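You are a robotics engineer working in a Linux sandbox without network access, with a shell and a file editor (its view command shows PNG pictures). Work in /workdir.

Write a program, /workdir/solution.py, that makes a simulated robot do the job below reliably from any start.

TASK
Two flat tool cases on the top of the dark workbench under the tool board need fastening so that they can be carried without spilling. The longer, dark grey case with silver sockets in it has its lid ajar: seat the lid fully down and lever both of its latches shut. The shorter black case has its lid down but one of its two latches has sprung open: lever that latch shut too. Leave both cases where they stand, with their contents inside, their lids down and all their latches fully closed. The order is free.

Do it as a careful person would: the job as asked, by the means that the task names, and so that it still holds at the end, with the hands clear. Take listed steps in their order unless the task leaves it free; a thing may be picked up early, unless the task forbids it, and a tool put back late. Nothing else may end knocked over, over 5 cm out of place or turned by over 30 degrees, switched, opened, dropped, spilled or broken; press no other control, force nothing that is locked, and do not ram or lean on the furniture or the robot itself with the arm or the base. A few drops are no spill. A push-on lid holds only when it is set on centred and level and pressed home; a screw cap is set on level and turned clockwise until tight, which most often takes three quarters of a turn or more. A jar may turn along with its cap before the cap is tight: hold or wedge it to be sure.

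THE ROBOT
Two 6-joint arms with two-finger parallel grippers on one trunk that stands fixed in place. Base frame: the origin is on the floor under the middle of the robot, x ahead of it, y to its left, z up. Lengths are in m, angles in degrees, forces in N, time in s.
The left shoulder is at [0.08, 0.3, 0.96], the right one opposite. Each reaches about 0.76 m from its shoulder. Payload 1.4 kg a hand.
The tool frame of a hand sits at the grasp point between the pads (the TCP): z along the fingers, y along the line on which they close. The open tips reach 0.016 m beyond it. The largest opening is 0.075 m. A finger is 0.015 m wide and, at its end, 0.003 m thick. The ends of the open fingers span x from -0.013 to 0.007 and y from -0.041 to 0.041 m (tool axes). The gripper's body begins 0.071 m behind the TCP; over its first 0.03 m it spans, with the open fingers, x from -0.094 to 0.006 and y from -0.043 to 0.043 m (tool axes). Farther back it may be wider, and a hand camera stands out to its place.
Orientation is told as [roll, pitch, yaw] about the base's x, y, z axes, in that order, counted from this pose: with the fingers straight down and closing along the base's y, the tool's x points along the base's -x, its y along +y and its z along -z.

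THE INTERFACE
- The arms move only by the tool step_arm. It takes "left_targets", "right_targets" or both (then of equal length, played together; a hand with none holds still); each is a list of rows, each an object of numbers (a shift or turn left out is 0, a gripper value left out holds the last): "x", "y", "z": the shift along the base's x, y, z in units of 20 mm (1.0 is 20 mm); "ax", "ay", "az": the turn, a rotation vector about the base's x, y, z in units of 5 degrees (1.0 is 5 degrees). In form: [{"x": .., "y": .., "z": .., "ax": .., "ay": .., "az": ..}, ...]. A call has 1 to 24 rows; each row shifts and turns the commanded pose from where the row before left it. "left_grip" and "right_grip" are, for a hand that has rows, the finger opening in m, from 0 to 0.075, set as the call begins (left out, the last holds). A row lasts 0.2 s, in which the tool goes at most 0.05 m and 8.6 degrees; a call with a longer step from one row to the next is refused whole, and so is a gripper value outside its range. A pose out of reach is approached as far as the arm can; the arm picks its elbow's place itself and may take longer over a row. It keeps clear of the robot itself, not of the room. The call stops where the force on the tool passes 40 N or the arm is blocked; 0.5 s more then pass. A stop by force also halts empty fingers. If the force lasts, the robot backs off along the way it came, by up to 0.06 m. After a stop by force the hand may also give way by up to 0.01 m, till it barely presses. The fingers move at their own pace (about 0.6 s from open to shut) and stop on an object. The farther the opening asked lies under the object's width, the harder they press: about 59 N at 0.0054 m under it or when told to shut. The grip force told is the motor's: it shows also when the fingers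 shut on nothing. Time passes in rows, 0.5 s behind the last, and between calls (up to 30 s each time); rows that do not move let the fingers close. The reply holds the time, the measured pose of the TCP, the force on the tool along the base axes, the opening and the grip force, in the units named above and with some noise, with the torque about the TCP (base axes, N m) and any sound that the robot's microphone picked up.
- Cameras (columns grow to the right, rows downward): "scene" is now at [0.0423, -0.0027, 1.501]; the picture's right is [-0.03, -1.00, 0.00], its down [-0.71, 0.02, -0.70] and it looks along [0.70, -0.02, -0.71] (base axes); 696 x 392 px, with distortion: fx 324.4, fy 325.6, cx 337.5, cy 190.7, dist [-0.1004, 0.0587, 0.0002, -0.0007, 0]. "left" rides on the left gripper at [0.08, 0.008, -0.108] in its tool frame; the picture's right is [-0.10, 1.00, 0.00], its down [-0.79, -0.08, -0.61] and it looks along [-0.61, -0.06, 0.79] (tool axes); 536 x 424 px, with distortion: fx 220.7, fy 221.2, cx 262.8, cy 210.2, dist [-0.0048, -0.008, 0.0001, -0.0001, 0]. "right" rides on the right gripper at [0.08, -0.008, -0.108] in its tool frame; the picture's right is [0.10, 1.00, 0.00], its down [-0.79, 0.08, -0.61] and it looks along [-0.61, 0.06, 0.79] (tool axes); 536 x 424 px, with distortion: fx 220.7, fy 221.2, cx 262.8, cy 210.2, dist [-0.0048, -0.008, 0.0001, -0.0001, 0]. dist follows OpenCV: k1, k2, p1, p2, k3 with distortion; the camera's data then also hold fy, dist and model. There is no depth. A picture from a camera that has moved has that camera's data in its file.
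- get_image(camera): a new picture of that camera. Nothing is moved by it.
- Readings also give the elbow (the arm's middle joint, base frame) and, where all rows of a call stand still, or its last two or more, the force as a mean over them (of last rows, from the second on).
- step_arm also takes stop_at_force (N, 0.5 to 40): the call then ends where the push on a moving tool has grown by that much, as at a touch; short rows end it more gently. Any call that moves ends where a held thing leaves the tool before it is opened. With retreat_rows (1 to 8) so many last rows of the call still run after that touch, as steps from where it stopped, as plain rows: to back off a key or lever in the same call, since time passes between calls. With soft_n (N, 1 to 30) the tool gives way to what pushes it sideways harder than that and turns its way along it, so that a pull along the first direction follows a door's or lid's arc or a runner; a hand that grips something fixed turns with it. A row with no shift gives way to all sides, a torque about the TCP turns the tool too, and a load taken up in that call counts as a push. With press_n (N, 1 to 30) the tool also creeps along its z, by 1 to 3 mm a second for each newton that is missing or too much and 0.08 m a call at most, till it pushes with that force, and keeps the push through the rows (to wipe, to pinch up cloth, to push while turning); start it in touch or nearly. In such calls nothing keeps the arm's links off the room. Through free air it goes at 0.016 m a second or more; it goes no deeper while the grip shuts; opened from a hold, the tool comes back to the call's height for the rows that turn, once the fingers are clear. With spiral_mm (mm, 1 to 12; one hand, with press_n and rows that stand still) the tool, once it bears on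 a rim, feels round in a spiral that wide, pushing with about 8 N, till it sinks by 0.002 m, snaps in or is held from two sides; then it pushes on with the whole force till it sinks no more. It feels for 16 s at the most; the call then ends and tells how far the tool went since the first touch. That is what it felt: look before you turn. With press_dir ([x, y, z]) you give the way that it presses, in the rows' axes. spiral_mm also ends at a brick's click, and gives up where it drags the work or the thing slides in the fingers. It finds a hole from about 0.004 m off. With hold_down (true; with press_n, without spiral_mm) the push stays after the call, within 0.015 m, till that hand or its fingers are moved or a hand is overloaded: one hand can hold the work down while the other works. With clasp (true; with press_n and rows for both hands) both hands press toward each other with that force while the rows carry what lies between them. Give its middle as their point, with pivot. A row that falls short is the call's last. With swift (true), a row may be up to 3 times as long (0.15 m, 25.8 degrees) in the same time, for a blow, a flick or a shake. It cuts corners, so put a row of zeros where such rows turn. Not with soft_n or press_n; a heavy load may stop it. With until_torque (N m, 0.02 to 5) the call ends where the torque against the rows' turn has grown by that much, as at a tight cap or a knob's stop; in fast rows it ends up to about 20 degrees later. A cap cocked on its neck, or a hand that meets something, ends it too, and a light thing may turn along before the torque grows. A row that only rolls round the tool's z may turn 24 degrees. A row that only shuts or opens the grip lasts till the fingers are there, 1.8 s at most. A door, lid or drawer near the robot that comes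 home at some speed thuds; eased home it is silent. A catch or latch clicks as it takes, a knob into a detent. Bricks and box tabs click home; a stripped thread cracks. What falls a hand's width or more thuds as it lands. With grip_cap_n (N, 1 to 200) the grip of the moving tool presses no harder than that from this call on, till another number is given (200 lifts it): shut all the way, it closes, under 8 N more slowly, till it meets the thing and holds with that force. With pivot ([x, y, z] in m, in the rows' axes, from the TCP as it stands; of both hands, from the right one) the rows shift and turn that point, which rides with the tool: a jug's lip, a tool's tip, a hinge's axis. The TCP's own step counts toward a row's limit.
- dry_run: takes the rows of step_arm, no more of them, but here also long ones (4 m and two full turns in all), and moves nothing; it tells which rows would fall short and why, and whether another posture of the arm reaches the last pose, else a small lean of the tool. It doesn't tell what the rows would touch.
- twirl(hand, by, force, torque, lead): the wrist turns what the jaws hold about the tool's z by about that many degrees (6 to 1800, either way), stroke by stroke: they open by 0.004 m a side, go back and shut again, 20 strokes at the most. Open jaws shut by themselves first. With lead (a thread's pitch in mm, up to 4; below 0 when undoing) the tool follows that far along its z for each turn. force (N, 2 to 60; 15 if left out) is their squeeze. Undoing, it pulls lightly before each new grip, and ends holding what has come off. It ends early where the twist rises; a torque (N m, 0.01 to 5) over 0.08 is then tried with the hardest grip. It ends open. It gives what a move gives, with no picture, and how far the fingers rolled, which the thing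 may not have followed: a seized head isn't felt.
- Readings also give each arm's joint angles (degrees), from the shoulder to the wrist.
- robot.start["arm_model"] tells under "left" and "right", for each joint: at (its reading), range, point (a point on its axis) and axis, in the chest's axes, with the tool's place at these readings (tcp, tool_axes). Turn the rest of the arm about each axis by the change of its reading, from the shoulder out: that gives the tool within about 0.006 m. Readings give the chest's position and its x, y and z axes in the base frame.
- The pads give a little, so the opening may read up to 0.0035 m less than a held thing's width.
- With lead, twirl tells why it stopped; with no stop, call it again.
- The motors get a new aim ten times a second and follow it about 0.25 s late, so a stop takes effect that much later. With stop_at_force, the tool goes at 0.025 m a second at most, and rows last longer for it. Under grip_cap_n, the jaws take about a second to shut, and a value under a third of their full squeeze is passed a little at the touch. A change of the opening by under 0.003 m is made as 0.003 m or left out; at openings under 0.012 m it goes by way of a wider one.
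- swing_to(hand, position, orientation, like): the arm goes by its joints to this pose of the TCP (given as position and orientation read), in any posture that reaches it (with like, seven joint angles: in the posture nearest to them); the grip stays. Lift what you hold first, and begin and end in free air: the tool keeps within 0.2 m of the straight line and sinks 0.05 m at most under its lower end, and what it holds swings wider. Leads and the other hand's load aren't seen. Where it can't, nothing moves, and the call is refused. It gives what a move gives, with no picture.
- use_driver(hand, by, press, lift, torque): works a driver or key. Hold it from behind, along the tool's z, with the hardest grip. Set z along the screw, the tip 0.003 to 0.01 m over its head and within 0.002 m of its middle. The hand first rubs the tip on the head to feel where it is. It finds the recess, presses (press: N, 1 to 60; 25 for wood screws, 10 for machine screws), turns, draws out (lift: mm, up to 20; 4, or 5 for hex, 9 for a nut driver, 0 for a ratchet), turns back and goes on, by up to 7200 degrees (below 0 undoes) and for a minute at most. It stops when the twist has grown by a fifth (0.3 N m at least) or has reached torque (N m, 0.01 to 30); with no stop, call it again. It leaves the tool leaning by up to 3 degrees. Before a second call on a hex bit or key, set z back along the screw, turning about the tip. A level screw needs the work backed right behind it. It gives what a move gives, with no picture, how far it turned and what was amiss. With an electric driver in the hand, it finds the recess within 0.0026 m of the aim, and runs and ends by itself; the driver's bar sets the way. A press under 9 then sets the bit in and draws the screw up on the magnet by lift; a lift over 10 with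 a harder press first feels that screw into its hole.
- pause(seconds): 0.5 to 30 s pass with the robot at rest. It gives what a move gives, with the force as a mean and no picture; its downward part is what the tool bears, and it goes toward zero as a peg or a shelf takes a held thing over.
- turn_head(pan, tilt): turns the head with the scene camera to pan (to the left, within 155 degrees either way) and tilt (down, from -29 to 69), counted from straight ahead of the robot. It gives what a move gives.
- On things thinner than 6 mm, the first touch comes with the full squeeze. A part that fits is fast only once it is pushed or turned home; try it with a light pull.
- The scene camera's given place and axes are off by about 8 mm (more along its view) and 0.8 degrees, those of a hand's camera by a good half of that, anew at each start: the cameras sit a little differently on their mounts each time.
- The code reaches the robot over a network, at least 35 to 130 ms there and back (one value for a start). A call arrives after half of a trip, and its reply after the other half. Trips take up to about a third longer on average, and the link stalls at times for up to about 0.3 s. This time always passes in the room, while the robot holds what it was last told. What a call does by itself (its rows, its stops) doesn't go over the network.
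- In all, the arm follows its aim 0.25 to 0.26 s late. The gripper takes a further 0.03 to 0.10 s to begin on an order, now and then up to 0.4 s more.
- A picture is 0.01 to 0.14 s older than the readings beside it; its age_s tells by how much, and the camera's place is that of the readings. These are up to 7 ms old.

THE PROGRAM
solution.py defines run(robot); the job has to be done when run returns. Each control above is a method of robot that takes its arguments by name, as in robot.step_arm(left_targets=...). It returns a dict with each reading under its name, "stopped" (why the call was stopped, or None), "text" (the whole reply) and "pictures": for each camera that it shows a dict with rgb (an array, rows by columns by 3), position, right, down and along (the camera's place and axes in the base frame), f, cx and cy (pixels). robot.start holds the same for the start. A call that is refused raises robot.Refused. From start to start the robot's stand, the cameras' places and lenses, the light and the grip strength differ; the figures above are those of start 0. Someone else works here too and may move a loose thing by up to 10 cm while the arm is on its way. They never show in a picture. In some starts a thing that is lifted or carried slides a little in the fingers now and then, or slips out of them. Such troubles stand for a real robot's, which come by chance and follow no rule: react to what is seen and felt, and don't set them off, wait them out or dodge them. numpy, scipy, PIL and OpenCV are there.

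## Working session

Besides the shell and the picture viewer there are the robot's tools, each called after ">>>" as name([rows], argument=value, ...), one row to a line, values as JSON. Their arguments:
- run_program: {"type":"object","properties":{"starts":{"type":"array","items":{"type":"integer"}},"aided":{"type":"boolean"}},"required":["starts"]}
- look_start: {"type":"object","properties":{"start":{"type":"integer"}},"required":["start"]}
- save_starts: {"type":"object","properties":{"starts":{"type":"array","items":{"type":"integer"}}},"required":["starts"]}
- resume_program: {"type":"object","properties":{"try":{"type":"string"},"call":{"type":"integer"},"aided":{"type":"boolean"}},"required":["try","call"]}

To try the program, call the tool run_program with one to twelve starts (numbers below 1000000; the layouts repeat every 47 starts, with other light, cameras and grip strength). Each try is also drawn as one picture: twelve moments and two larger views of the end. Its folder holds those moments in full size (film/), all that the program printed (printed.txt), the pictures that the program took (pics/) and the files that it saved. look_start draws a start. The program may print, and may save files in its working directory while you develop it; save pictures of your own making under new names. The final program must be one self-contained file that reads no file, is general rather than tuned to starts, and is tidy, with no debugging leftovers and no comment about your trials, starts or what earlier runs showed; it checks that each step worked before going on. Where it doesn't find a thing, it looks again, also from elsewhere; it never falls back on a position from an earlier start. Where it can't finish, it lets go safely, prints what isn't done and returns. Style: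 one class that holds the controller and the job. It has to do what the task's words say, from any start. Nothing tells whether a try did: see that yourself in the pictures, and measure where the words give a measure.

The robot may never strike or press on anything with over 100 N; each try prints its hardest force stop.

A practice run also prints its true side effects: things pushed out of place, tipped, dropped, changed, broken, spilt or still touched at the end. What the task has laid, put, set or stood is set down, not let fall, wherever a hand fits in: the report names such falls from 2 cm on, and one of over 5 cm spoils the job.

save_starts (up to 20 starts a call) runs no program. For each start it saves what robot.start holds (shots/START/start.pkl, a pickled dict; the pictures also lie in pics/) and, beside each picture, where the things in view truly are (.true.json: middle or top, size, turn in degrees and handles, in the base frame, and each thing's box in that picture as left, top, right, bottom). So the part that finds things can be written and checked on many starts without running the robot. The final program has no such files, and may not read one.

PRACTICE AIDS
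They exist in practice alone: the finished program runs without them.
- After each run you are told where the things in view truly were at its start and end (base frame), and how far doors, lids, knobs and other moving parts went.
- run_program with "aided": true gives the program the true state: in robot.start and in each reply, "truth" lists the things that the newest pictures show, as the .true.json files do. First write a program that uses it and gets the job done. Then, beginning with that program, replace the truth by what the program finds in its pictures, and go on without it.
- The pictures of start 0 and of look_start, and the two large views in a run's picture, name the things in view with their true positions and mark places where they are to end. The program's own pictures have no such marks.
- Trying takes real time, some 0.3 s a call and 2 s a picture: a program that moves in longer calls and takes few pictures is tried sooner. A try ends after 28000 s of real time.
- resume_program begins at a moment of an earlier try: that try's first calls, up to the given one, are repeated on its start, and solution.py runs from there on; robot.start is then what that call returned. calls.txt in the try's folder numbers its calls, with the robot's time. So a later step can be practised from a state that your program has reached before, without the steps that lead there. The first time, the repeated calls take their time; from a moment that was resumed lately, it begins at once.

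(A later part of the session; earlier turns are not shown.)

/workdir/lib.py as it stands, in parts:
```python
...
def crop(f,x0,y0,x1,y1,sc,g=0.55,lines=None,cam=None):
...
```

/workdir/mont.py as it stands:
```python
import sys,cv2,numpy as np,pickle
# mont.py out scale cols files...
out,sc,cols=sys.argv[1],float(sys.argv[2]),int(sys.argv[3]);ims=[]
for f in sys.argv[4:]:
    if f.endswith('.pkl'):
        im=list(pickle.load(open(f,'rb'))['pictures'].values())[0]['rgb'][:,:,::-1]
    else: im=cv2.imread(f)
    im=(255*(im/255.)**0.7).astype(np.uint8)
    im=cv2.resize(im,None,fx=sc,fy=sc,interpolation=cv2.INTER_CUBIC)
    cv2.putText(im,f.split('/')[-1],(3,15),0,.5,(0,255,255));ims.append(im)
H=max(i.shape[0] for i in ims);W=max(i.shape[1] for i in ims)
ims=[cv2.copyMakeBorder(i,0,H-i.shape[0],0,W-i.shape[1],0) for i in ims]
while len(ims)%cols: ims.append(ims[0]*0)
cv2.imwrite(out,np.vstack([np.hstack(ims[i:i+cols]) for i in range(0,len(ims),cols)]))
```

View /workdir/v/m012.png

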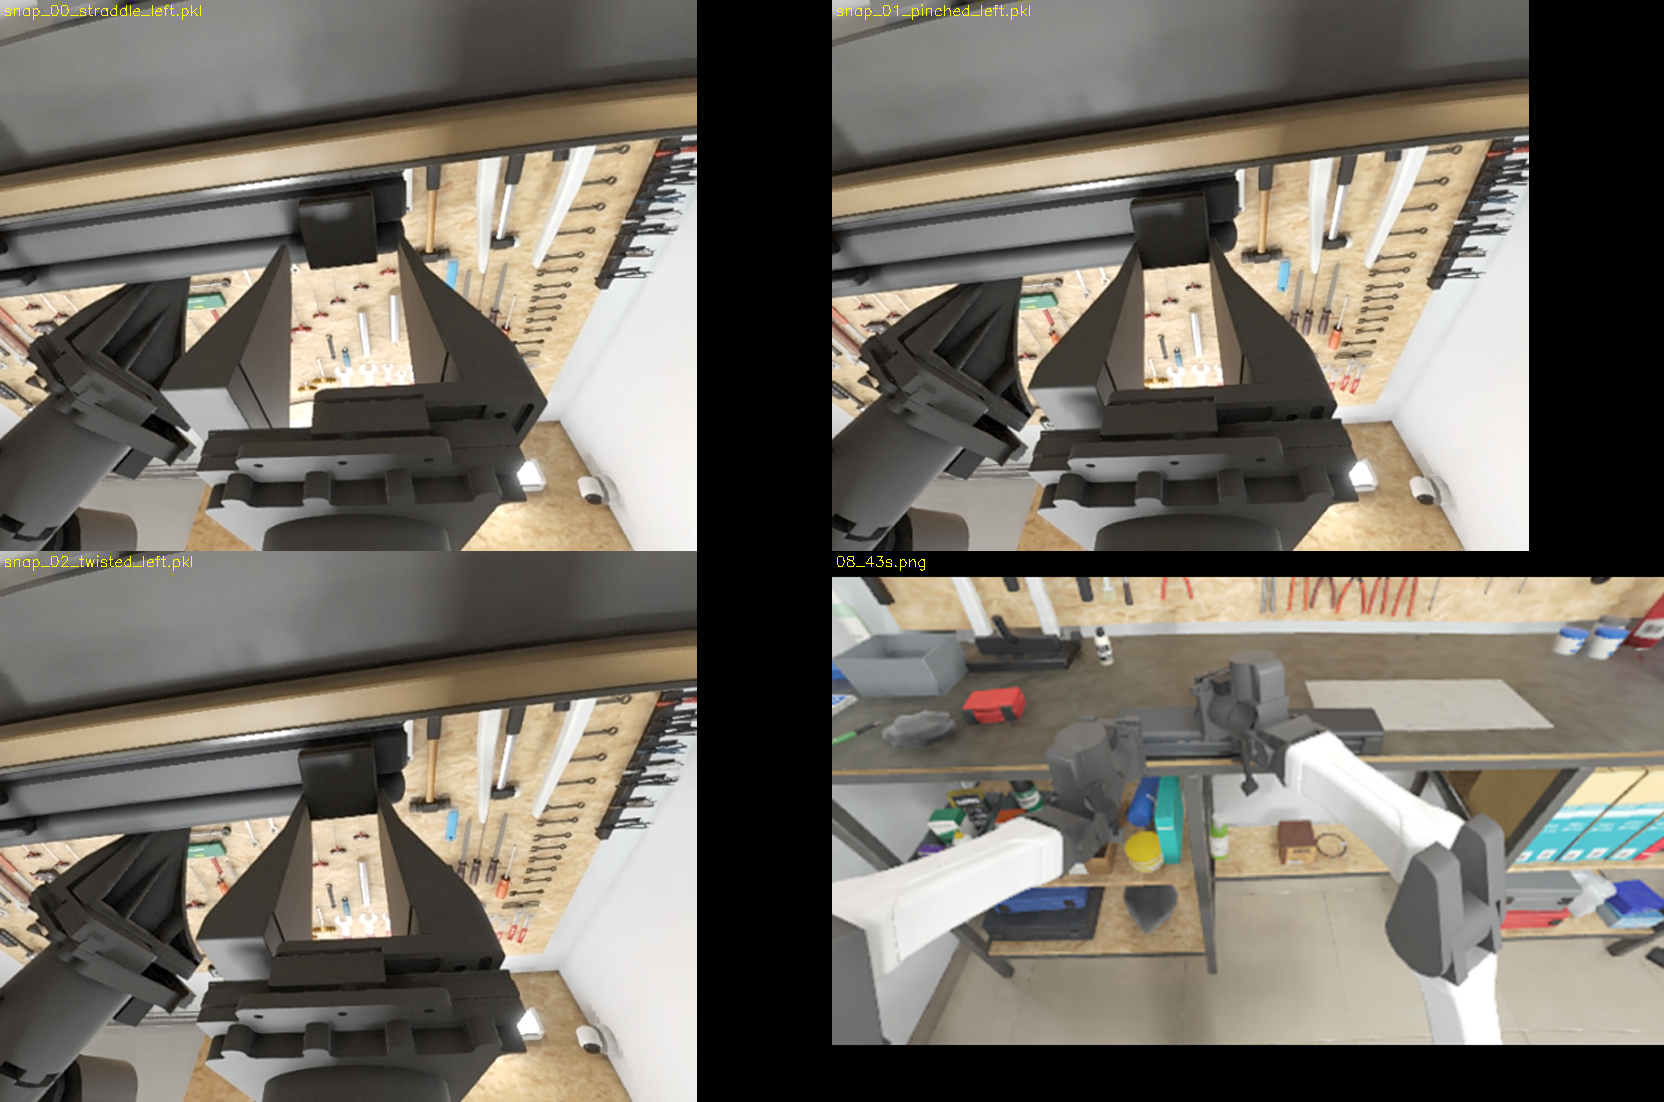

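View /workdir/runs/012_start0/film.png

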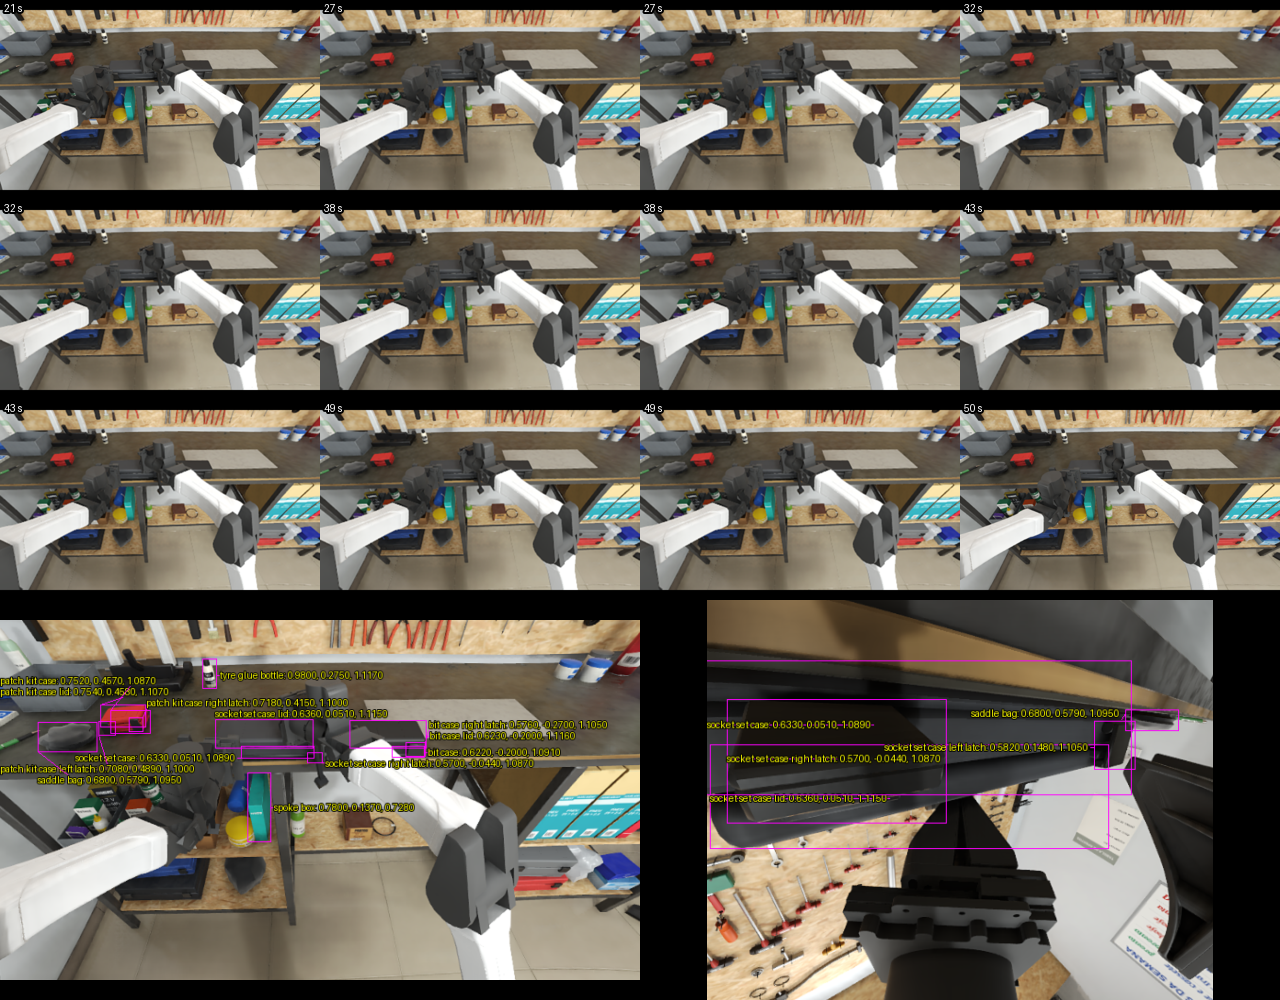

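```bash
cd /workdir; ls runs/009_start0 runs/011_start0 runs/008_start0; sed -n '/^def run/,$p' runs/009_start0/solution.py; cut -c1-260 runs/009_start0/printed.txt; sed -n '/^def run/,$p' runs/011_start0/solution.py; cut -c1-260 runs/011_start0/printed.txt
```

```text
runs/008_start0:
calls.txt
film
film.png
pics
printed.txt
snap_00_held_scene.pkl
snap_01_held_left.pkl
snap_02_pushed_scene.pkl
snap_03_pushed_left.pkl
solution.py

runs/009_start0:
calls.txt
film
film.png
pics
printed.txt
snap_00_pre_left.pkl
snap_01_straddle_left.pkl
snap_02_straddle_scene.pkl
snap_03_pinched_left.pkl
snap_04_pinched_scene.pkl
snap_05_after_left.pkl
solution.py

runs/011_start0:
calls.txt
film
film.png
pics
printed.txt
snap_00_pre_left.pkl
snap_01_straddle_left.pkl
snap_02_pinched_left.pkl
snap_03_after_left.pkl
solution.py
def run(robot):
    x=X(robot);A=Arm(robot,'right')
    x.go('up1',left=((.40,.3,1.0),hand(45,0,0)),right=((.40,-.3,1.0),hand(45,0,0)))
    x.go('up2',left=((.47,.2,1.08),hand(0,-10,0)),right=((.50,-.1,1.21),hand(0,25,0)),left_grip=0.,right_grip=0.0)
    x.go('over',right=((.62,.03,1.20),hand(0,33,0)))
    x.go('down',right=((.62,.03,1.16),hand(5,33,0)),step=0.004)
    x.go('down',right=((.62,.03,1.135),hand(8,33,0)),step=0.004)
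    q=x.last['right_joint angles']
    (p,R),dq=A.loaded(q,np.array([0,0,-6.5]))
    rep=x.go('load',right=(p,R),step=0.008,still=2)
    x.go('low',left=((.52,.155,1.06),hand(0,-10,0)))
    x.go('in',left=((.55,.155,1.06),hand(0,-10,0)))
    x.go('lift',left=((.55,.155,1.135),None),step=0.005)
    x.go('push',left=((.560,.155,1.13),None),step=0.003)
    x.go('back',left=((.53,.18,1.122),hand(0,-25,0)),left_grip=0.075)
    settle(x,'left',(.55,.175,1.122))
    x.snap('pre','left')
    settle(x,'left',(.578,.169,1.122),step=0.004)
    x.snap('straddle','left','scene')
    for w in (0.068,0.062,0.058,0.054,0.05,0.0):
        x.go('pinch%.3f'%w,left=(x.cmd['left'][0],None),left_grip=w,still=3);print(x.last['left_gripper_force'])
    x.snap('pinched','left','scene')
    x.go('open',left=(x.cmd['left'][0],None),left_grip=0.075,still=3)
    x.go('back',left=((.53,.18,1.122),hand(0,-25,0)))
    x.snap('after','left')
up1        t2.0 left p[0.4004 0.3002 0.9994] err[ 0.4  0.2 -0.6] rot[0.  0.4 0. ] F[5.3, 0.4, 2.3] w0.0749 stop:False []  S[0.632, 0.05, 1.089]/-90.0/t0 S[29.7, 80.0, 80.0] B[0.622, -0.2, 1.091]/-90.0/t2 B[-0.0, 80.0, 0.0]
up1        t2.0 right p[ 0.3997 -0.2994  0.9997] err[-0.3  0.6 -0.3] rot[-0.1  0.7  0.1] F[2.2, -0.2, 2.3] w0.0749 stop:False []  S[0.632, 0.05, 1.089]/-90.0/t0 S[29.7, 80.0, 80.0] B[0.622, -0.2, 1.091]/-90.0/t2 B[-0.0, 80.0, 0.0]
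up2        t4.8 left p[0.4702 0.2012 1.0845] err[0.2 1.2 4.5] rot[-0.2 -0.3  0. ] F[0.4, 1.0, 3.4] w0.0 stop:False []  S[0.632, 0.05, 1.089]/-90.0/t0 S[29.7, 80.0, 80.0] B[0.622, -0.2, 1.091]/-90.0/t2 B[-0.0, 80.0, 0.0]
up2        t4.8 right p[ 0.4989 -0.1031  1.2068] err[-1.1 -3.1 -3.2] rot[-0.   0.6 -0.5] F[-2.1, -0.9, -1.4] w0.0 stop:False []  S[0.632, 0.05, 1.089]/-90.0/t0 S[29.7, 80.0, 80.0] B[0.622, -0.2, 1.091]/-90.0/t2 B[-0.0, 80.0, 0.0]
over       t6.5 right p[0.6197 0.0255 1.2043] err[-0.3 -4.5  4.3] rot[ 0.3 -0.5 -0.5] F[-9.8, -6.5, -5.7] w0.0 stop:False []  S[0.632, 0.05, 1.089]/-90.0/t0 S[29.7, 80.0, 80.0] B[0.622, -0.2, 1.091]/-90.0/t2 B[-0.0, 80.0, 0.0]
down       t9.3 right p[0.6191 0.0293 1.1662] err[-0.9 -0.7  6.2] rot[ 0.3 -0.4 -0.1] F[-1.1, -1.9, -0.9] w0.0 stop:False []  S[0.632, 0.05, 1.089]/-90.0/t0 S[17.6, 80.0, 80.0] B[0.622, -0.2, 1.091]/-90.0/t2 B[-0.0, 80.0, 0.0]
down       t11.2 right p[0.6185 0.0294 1.1483] err[-1.5 -0.6 13.3] rot[ 0.8 -1.3 -0.1] F[1.0, 0.4, 2.6] w0.0 stop:False []  S[0.632, 0.05, 1.089]/-90.0/t0 S[5.1, 80.0, 80.0] B[0.622, -0.2, 1.091]/-90.0/t2 B[-0.0, 80.0, 0.0]
load       t14.2 right p[0.6175 0.0281 1.141 ] err[ 8.6115  4.8574 79.4888] rot[  6.4 -11.2   0.1] F[-5.1, -3.9, 3.8] w0.0 stop:False ['heard: thud']  S[0.632, 0.05, 1.089]/-90.0/t0 S[-0.0, 80.0, 80.0] B[0.622, -0.2, 1.091]/-90.0/t2 B[-0.0, 80.0, 0.0]
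low        t15.3 left p[0.5182 0.1575 1.0571] err[-1.8  2.5 -2.9] rot[-0.1  0.4 -0.1] F[-4.8, 2.7, -0.5] w0.0 stop:False []  S[0.632, 0.05, 1.089]/-90.0/t0 S[-0.0, 80.0, 80.0] B[0.622, -0.2, 1.091]/-90.0/t2 B[-0.0, 80.0, 0.0]
in         t16.3 left p[0.5483 0.1552 1.0616] err[-1.7  0.2  1.6] rot[-0.4 -0.5  0.1] F[-7.4, 2.3, -0.5] w0.0 stop:False []  S[0.632, 0.05, 1.089]/-90.0/t0 S[-0.0, 80.0, 80.0] B[0.622, -0.2, 1.091]/-90.0/t2 B[-0.0, 80.0, 0.0]
lift       t19.9 left p[0.5508 0.1543 1.1138] err[  0.8  -0.7 -21.2] rot[0.8 2.8 0.1] F[-0.5, -0.6, -3.4] w0.0 stop:False []  S[0.632, 0.05, 1.089]/-90.0/t0 S[-0.0, 22.3, 80.0] B[0.622, -0.2, 1.091]/-90.0/t2 B[-0.0, 80.0, 0.0]
push       t21.2 left p[0.5548 0.155  1.1214] err[-5.2  0.  -8.6] rot[0.4 1.7 0.1] F[-7.0, 2.2, -1.5] w0.0 stop:False []  S[0.633, 0.05, 1.089]/-90.0/t0 S[-0.0, 8.0, 80.0] B[0.622, -0.2, 1.091]/-90.0/t2 B[-0.0, 80.0, 0.0]
back       t22.4 left p[0.5323 0.1779 1.118 ] err[ 2.3 -2.1 -4. ] rot[0.2 0.9 0.4] F[4.3, -1.5, 2.5] w0.0749 stop:False []  S[0.634, 0.051, 1.089]/-91.0/t0 S[-0.0, 8.3, 80.0] B[0.622, -0.2, 1.091]/-90.0/t2 B[-0.0, 80.0, 0.0]
settle     t23.1 left p[0.5474 0.1746 1.1177] err[-2.6 -0.4 -4.3] rot[0.2 0.7 0.3] F[-6.7, 0.7, -2.4] w0.0749 stop:False []  S[0.634, 0.051, 1.089]/-91.0/t0 S[-0.0, 8.3, 80.0] B[0.622, -0.2, 1.091]/-90.0/t2 B[-0.0, 80.0, 0.0]
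settle     t23.9 left p[0.5505 0.1742 1.1245] err[-1.58 -1.12 -0.94] rot[ 0. -0.  0.] F[-5.6, -0.8, -1.1] w0.0749 stop:False []  S[0.634, 0.051, 1.089]/-91.0/t0 S[-0.0, 8.3, 80.0] B[0.622, -0.2, 1.091]/-90.0/t2 B[-0.0, 80.0, 0.0]
settle     t24.6 left p[0.5505 0.1743 1.1245] err[-1.18 -1.66  1.06] rot[ 0. -0.  0.] F[-3.1, -0.6, -0.1] w0.0749 stop:False []  S[0.634, 0.051, 1.089]/-91.0/t0 S[-0.0, 8.3, 80.0] B[0.622, -0.2, 1.091]/-90.0/t2 B[-0.0, 80.0, 0.0]
settle     t25.4 left p[0.5505 0.1751 1.1254] err[-0.78 -1.42  3.96] rot[ 0.  -0.3  0. ] F[-0.2, -0.9, 0.5] w0.0749 stop:False []  S[0.634, 0.051, 1.089]/-91.0/t0 S[-0.0, 8.3, 80.0] B[0.622, -0.2, 1.091]/-90.0/t2 B[-0.0, 80.0, 0.0]
settle     t27.4 left p[0.5753 0.1694 1.1239] err[-2.7  0.4  1.9] rot[ 0.  -0.3 -0.1] F[-6.8, 0.9, -2.0] w0.0749 stop:False []  S[0.634, 0.051, 1.089]/-91.0/t0 S[-0.0, 8.3, 80.0] B[0.622, -0.2, 1.091]/-90.0/t2 B[-0.0, 80.0, 0.0]
settle     t28.1 left p[0.5768 0.1682 1.1237] err[-3.36 -0.48  3.22] rot[ 0.  -0.3 -0.2] F[-6.1, 0.9, -0.6] w0.0749 stop:False []  S[0.634, 0.051, 1.089]/-91.0/t0 S[-0.0, 8.2, 80.0] B[0.622, -0.2, 1.091]/-90.0/t2 B[-0.0, 80.0, 0.0]
settle     t28.9 left p[0.5782 0.1696 1.1205] err[-2.92  0.28  1.38] rot[-0.  -0.  -0.2] F[-6.2, 0.9, -3.4] w0.0749 stop:False []  S[0.634, 0.051, 1.089]/-91.0/t0 S[-0.0, 8.3, 80.0] B[0.622, -0.2, 1.091]/-90.0/t2 B[-0.0, 80.0, 0.0]
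settle     t29.6 left p[0.578  0.1687 1.1205] err[-2.96 -0.14  0.18] rot[ 0.  -0.  -0.2] F[-4.4, 0.9, -1.5] w0.0749 stop:False []  S[0.634, 0.051, 1.089]/-91.0/t0 S[-0.0, 8.3, 80.0] B[0.622, -0.2, 1.091]/-90.0/t2 B[-0.0, 80.0, 0.0]
pinch0.068 t31.3 left p[0.5784 0.1675 1.1208] err[-2.56 -1.34  0.48] rot[-0.  -0.  -0.3] F[-3.7, -0.2, -0.3] w0.0678 stop:False []  S[0.634, 0.052, 1.089]/-91.0/t0 S[-0.0, 8.3, 80.0] B[0.622, -0.2, 1.091]/-90.0/t2 B[-0.0, 80.0, 0.0]
0.0
pinch0.062 t32.8 left p[0.5781 0.1662 1.121 ] err[-2.86 -2.64  0.68] rot[-0.  -0.  -0.4] F[-3.9, 0.3, -1.3] w0.0618 stop:False []  S[0.634, 0.053, 1.089]/-91.0/t0 S[-0.0, 8.3, 80.0] B[0.622, -0.2, 1.091]/-90.0/t2 B[-0.0, 80.0, 0.0]
0.4
pinch0.058 t34.1 left p[0.5779 0.1657 1.1211] err[-3.06 -3.14  0.78] rot[-0.1  0.  -0.6] F[-4.1, 0.3, -0.4] w0.0582 stop:False []  S[0.634, 0.053, 1.089]/-91.0/t0 S[-0.0, 8.2, 80.0] B[0.622, -0.2, 1.091]/-90.0/t2 B[-0.0, 80.0, 0.0]
3.2
pinch0.054 t35.5 left p[0.5783 0.1669 1.1213] err[-2.66 -1.94  0.98] rot[-0.3  0.  -0.3] F[-3.8, -0.2, -0.5] w0.0566 stop:False []  S[0.632, 0.053, 1.089]/-94.0/t0 S[-0.0, 6.6, 80.0] B[0.622, -0.2, 1.091]/-90.0/t2 B[-0.0, 80.0, 0.0]
24.0
pinch0.050 t37.0 left p[0.5788 0.1681 1.1215] err[-2.16 -0.74  1.18] rot[-0.3 -0.1  0.2] F[-3.1, -0.4, 0.5] w0.0554 stop:False []  S[0.631, 0.054, 1.089]/-95.0/t0 S[-0.0, 5.8, 80.0] B[0.622, -0.2, 1.091]/-90.0/t2 B[-0.0, 80.0, 0.0]
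52.0
pinch0.000 t38.4 left p[0.5789 0.1681 1.1216] err[-2.06 -0.74  1.28] rot[-0.3 -0.1  0.2] F[-3.2, 0.0, -0.2] w0.0554 stop:False []  S[0.631, 0.054, 1.089]/-95.0/t0 S[-0.0, 5.8, 80.0] B[0.622, -0.2, 1.091]/-90.0/t2 B[-0.0, 80.0, 0.0]
52.2
open       t40.1 left p[0.5788 0.168  1.1216] err[-2.16 -0.84  1.28] rot[-0.2 -0.   0. ] F[-2.0, -0.4, 0.4] w0.0749 stop:False []  S[0.631, 0.054, 1.089]/-95.0/t0 S[-0.0, 19.0, 80.0] B[0.622, -0.2, 1.091]/-90.0/t2 B[-0.0, 80.0, 0.0]
back       t41.0 left p[0.5313 0.1783 1.1204] err[ 1.3 -1.7 -1.6] rot[-0.2  0.4  0.2] F[6.3, -1.9, 1.8] w0.0749 stop:False []  S[0.631, 0.054, 1.089]/-95.0/t0 S[-0.0, 19.0, 80.0] B[0.622, -0.2, 1.091]/-90.0/t2 B[-0.0, 80.0, 0.0]
def run(robot):
    x=X(robot)
    x.go('back',left=((.53,.19,1.122),hand(0,-37,0)),left_grip=0.075)
    settle(x,'left',(.56,.178,1.122),n=2)
    x.snap('pre','left')
    settle(x,'left',(.587,.162,1.122),step=0.004,n=2)
    x.snap('straddle','left')
    for w in (0.068,0.064,0.061,0.058,0.055,0.0):
        x.go('pinch%.3f'%w,left=(x.cmd['left'][0],None),left_grip=w,still=3);print(x.last['left_gripper_force'])
    x.snap('pinched','left')
    x.go('open',left=(x.cmd['left'][0],None),left_grip=0.075,still=3)
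    x.go('back',left=((.55,.185,1.122),None))
    x.snap('after','left')
back       t23.3 left p[0.5259 0.1906 1.1213] err[-4.1  0.6 -0.7] rot[-0.5 -0.3 -0.1] F[-3.7, -0.4, -2.4] w0.0749 stop:False []  S[0.634, 0.051, 1.089]/-91.0/t0 S[-0.0, 8.3, 80.0] B[0.622, -0.2, 1.091]/-90.0/t2 B[-0.0, 80.0, 0.0]
settle     t24.2 left p[0.5563 0.1809 1.1264] err[-3.7  2.9  4.4] rot[-0.5 -1.1 -0.3] F[-7.0, 1.1, -1.7] w0.0749 stop:False []  S[0.634, 0.051, 1.089]/-91.0/t0 S[-0.0, 8.3, 80.0] B[0.622, -0.2, 1.091]/-90.0/t2 B[-0.0, 80.0, 0.0]
settle     t25.0 left p[0.5582 0.1784 1.1209] err[-4.76  2.72  2.42] rot[-0.5 -0.5 -0.5] F[-7.0, 1.7, -2.8] w0.0749 stop:False []  S[0.634, 0.051, 1.089]/-91.0/t0 S[-0.0, 8.3, 80.0] B[0.622, -0.2, 1.091]/-90.0/t2 B[-0.0, 80.0, 0.0]
settle     t25.7 left p[0.5598 0.178  1.1227] err[-4.6   2.64  3.34] rot[-0.5 -0.7 -0.6] F[-4.8, 0.4, -1.8] w0.0749 stop:False []  S[0.634, 0.051, 1.089]/-91.0/t0 S[-0.0, 8.3, 80.0] B[0.622, -0.2, 1.091]/-90.0/t2 B[-0.0, 80.0, 0.0]
settle     t27.8 left p[0.582  0.1653 1.1277] err[-5.   3.3  5.7] rot[-0.6 -1.  -0.6] F[-5.4, 2.0, -2.5] w0.0749 stop:False []  S[0.634, 0.051, 1.089]/-91.0/t0 S[-0.0, 8.3, 80.0] B[0.622, -0.2, 1.091]/-90.0/t2 B[-0.0, 80.0, 0.0]
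settle     t28.5 left p[0.5856 0.1621 1.1218] err[-5.4   2.74  4.36] rot[-0.6 -0.5 -0.7] F[-3.9, 1.1, -1.9] w0.0749 stop:False []  S[0.634, 0.051, 1.089]/-91.0/t0 S[-0.0, 8.3, 80.0] B[0.622, -0.2, 1.091]/-90.0/t2 B[-0.0, 80.0, 0.0]
pinch0.068 t29.9 left p[0.5859 0.162  1.1219] err[-5.1   2.64  4.46] rot[-0.7 -0.4 -0.4] F[-2.8, 1.8, 0.8] w0.0688 stop:False []  S[0.634, 0.051, 1.089]/-91.0/t0 S[-0.0, 7.8, 80.0] B[0.622, -0.2, 1.091]/-90.0/t2 B[-0.0, 80.0, 0.0]
6.0
pinch0.064 t31.1 left p[0.5877 0.1646 1.1216] err[-3.3   5.24  4.16] rot[-0.5 -0.5  0.3] F[1.0, 0.1, 0.0] w0.0637 stop:True ['stopped in row 1 (left hand): the held thing left the tool; the commanded pose is now the measured one']  S[0.625, 0.048, 1.089]/-100.
0.1
pinch0.061 t32.5 left p[0.5876 0.1642 1.1215] err[-3.4   4.84  4.06] rot[-0.5 -0.4  0.2] F[-0.9, 0.2, -0.1] w0.0611 stop:False []  S[0.625, 0.048, 1.089]/-100.0/t0 S[-0.0, 10.2, 80.0] B[0.622, -0.2, 1.091]/-90.0/t2 B[-0.0, 80.0, 0.0]
4.2
pinch0.058 t33.3 left p[0.5885 0.166  1.1223] err[-2.5   6.64  4.86] rot[-0.5 -0.6  0.6] F[2.8, 0.2, 1.3] w0.0579 stop:True ['stopped in row 1 (left hand): the held thing left the tool; the commanded pose is now the measured one']  S[0.611, 0.047, 1.089]/-110.
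0.2
pinch0.055 t34.6 left p[0.5887 0.167  1.1224] err[-2.3   7.64  4.96] rot[-0.6 -0.7  0.8] F[-0.3, -0.7, 0.0] w0.0563 stop:False []  S[0.611, 0.047, 1.09]/-110.0/t0 S[0.0, 16.0, 80.0] B[0.622, -0.2, 1.091]/-90.0/t2 B[-0.0, 80.0, 0.0]
15.8
pinch0.000 t36.0 left p[0.592  0.1703 1.1235] err[ 1.   10.94  6.06] rot[-0.9 -0.6  2.7] F[0.6, -1.6, 0.1] w0.0538 stop:False []  S[0.61, 0.051, 1.091]/-112.0/t3 S[0.1, 7.8, 80.0] B[0.622, -0.2, 1.091]/-90.0/t2 B[-0.0, 80.0, 0.0]
58.3
open       t37.6 left p[0.59   0.1668 1.1235] err[-1.    7.44  6.06] rot[-0.8 -0.7  1.4] F[0.1, -0.6, 0.8] w0.0749 stop:False []  S[0.611, 0.05, 1.089]/-111.0/t0 S[-0.0, 9.1, 80.0] B[0.622, -0.2, 1.091]/-90.0/t2 B[-0.0, 80.0, 0.0]
back       t38.5 left p[0.5491 0.1908 1.1237] err[-0.9  5.8  1.7] rot[-0.6  0.1  0.9] F[6.6, -0.9, 1.7] w0.0749 stop:False []  S[0.611, 0.05, 1.089]/-111.0/t0 S[-0.0, 9.1, 80.0] B[0.622, -0.2, 1.091]/-90.0/t2 B[-0.0, 80.0, 0.0]
```

```bash
cd /workdir; python -c "
from lib import *
ims=[crop(f,190,110,380,260,4) for f in ['runs/009_start0/snap_01_straddle_left.pkl','runs/009_start0/snap_03_pinched_left.pkl','runs/011_start0/snap_01_straddle_left.pkl','runs/011_start0/snap_02_pinched_left.pkl']]
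cv2.imwrite('v/a.png',np.vstack([np.hstack(ims[:2]),np.hstack(ims[2:])]))"
```

```text
(no output)
```

View /workdir/v/a.png

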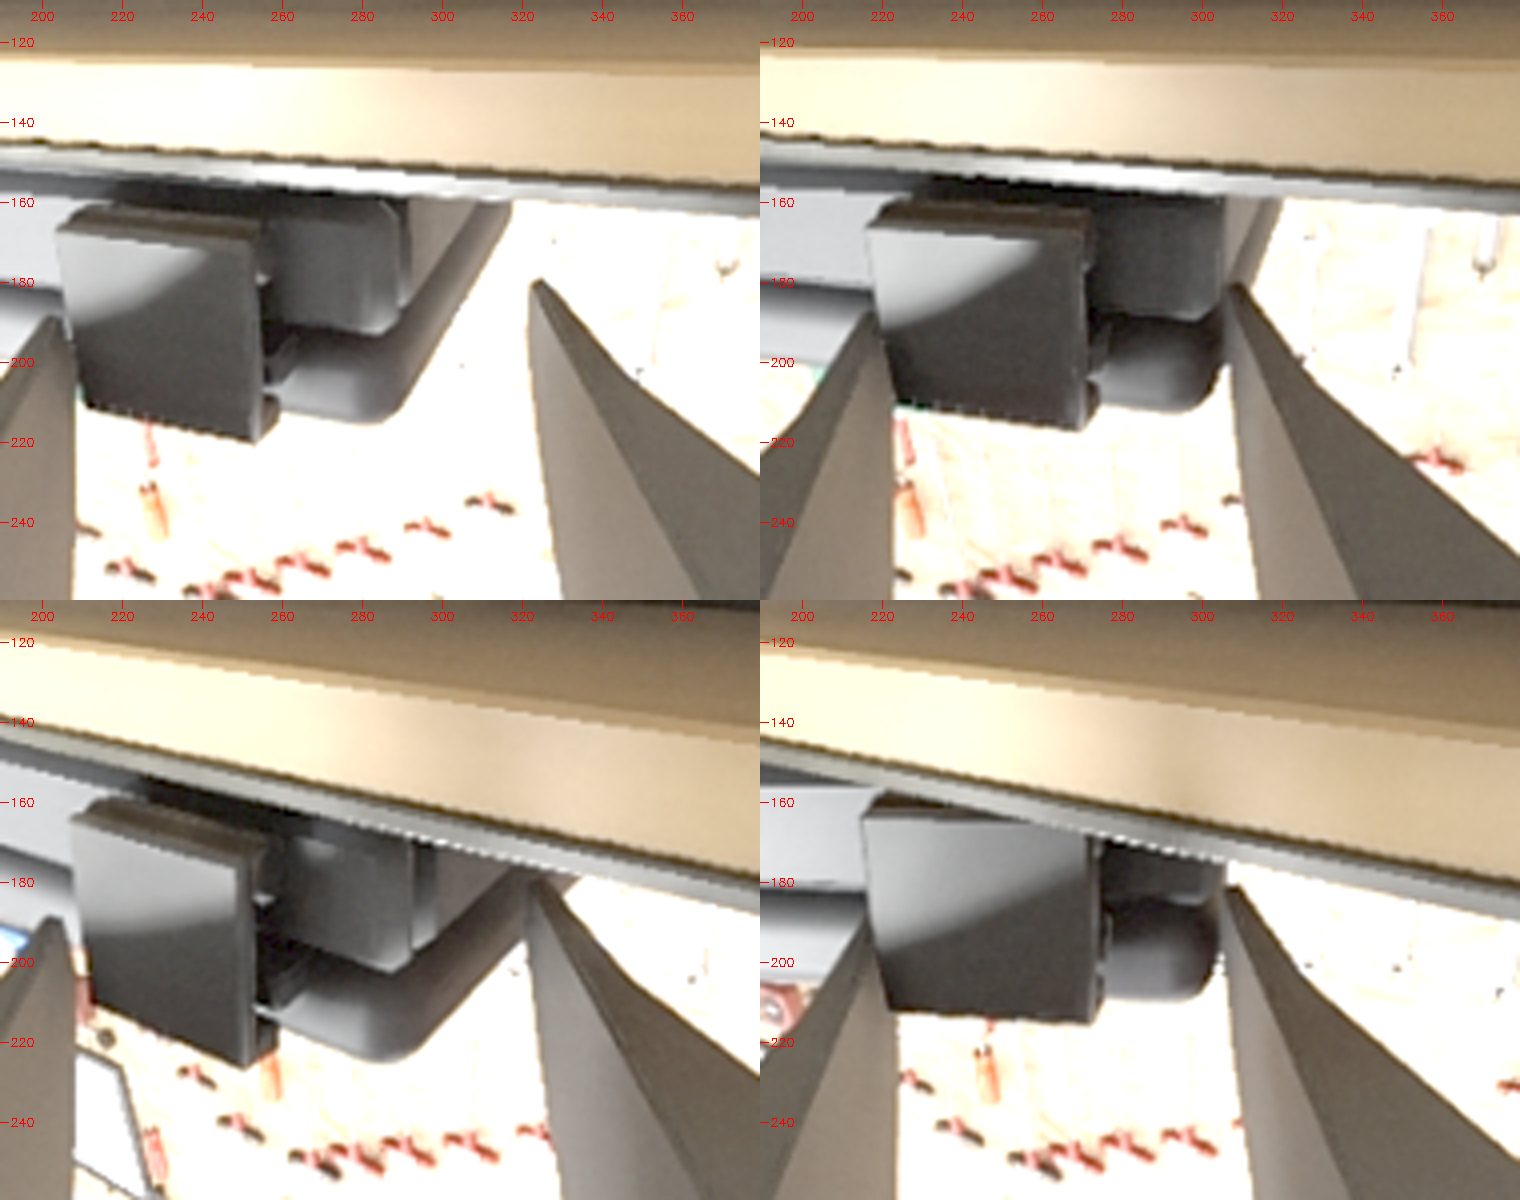

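```bash
cd /workdir; ls runs/010_start0; sed -n '/^def run/,$p' runs/010_start0/solution.py; python mont.py v/a.png 1.0 3 runs/010_start0/snap_*.pkl
```

```text
calls.txt
film
film.png
pics
printed.txt
snap_00_s1_left.pkl
snap_01_s1_right.pkl
snap_02_s2_left.pkl
snap_03_s2_right.pkl
snap_04_s3_left.pkl
snap_05_s3_right.pkl
snap_06_s4_left.pkl
snap_07_s4_right.pkl
snap_08_s5_right.pkl
snap_09_s5_left.pkl
snap_10_s6_left.pkl
snap_11_s6_right.pkl
solution.py
def run(robot):
    x=X(robot)
    x.go('up1',left=((.40,.3,1.0),hand(45,0,0)),right=((.40,-.3,1.0),hand(45,0,0)))
    x.go('up2',left=((.48,.25,1.2),hand(10,-20,45)),right=((.48,-.3,1.2),hand(10,20,-45)))
    x.go('s',left=((.56,.19,1.19),hand(25,-40,45)),right=((.56,-.31,1.18),hand(25,40,-45)))
    x.snap('s1','left','right')
    x.go('s',left=((.56,.16,1.20),hand(25,-55,20)),right=((.60,-.27,1.18),hand(25,55,-20)))
    x.snap('s2','left','right')
    x.go('s',left=((.54,.16,1.20),hand(30,-20,0)),right=((.56,-.24,1.18),hand(30,10,0)))
    x.snap('s3','left','right')
    x.go('s',left=((.50,.05,1.21),hand(35,-20,0)),right=((.50,-.24,1.21),hand(35,0,0)))
    x.snap('s4','left','right')
    x.go('s',left=((.50,.25,1.21),hand(35,-20,0)),right=((.55,-.10,1.18),hand(25,25,0)))
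    x.snap('s5','right','left')
    x.go('s',left=((.50,.25,1.21),hand(0,-90,0)),right=((.52,.0,1.18),hand(15,20,0)),right_grip=0.)
    x.snap('s6','left','right')
```

View /workdir/v/a.png

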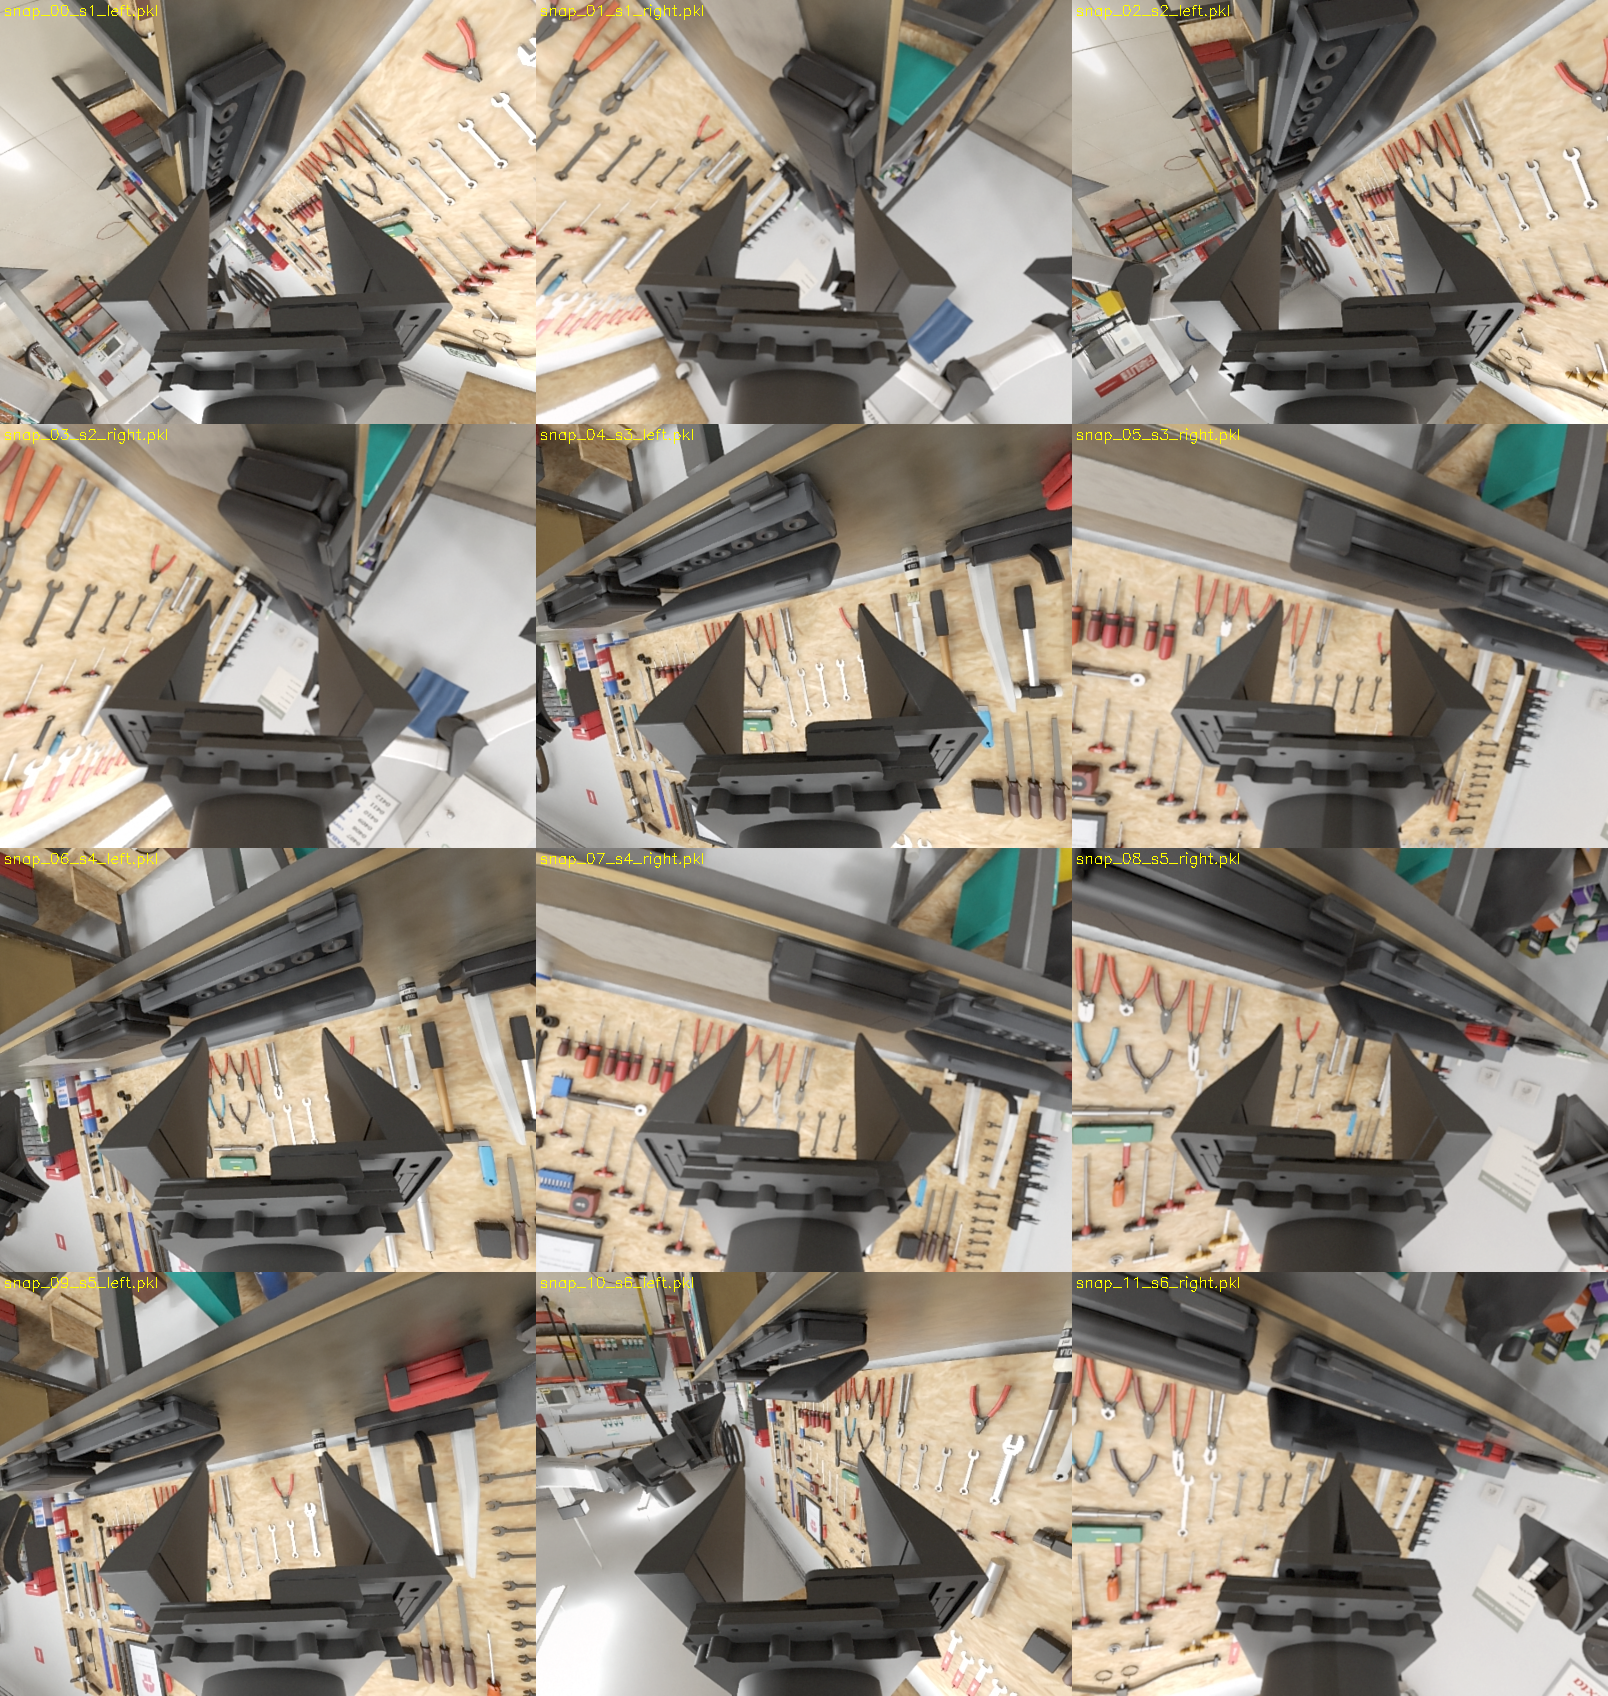

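```bash
cd /workdir; python -c "
from lib import *
r='runs/010_start0/'
ims=[crop(r+'snap_01_s1_right.pkl',250,40,370,190,6,g=.45),crop(r+'snap_03_s2_right.pkl',260,20,380,170,6,g=.45),crop(r+'snap_00_s1_left.pkl',140,40,260,190,6,g=.45),crop(r+'snap_02_s2_left.pkl',150,0,270,150,6,g=.45)]
cv2.imwrite('v/a.png',np.vstack([np.hstack(ims[:2]),np.hstack(ims[2:])]))"
```

```text
(no output)
```

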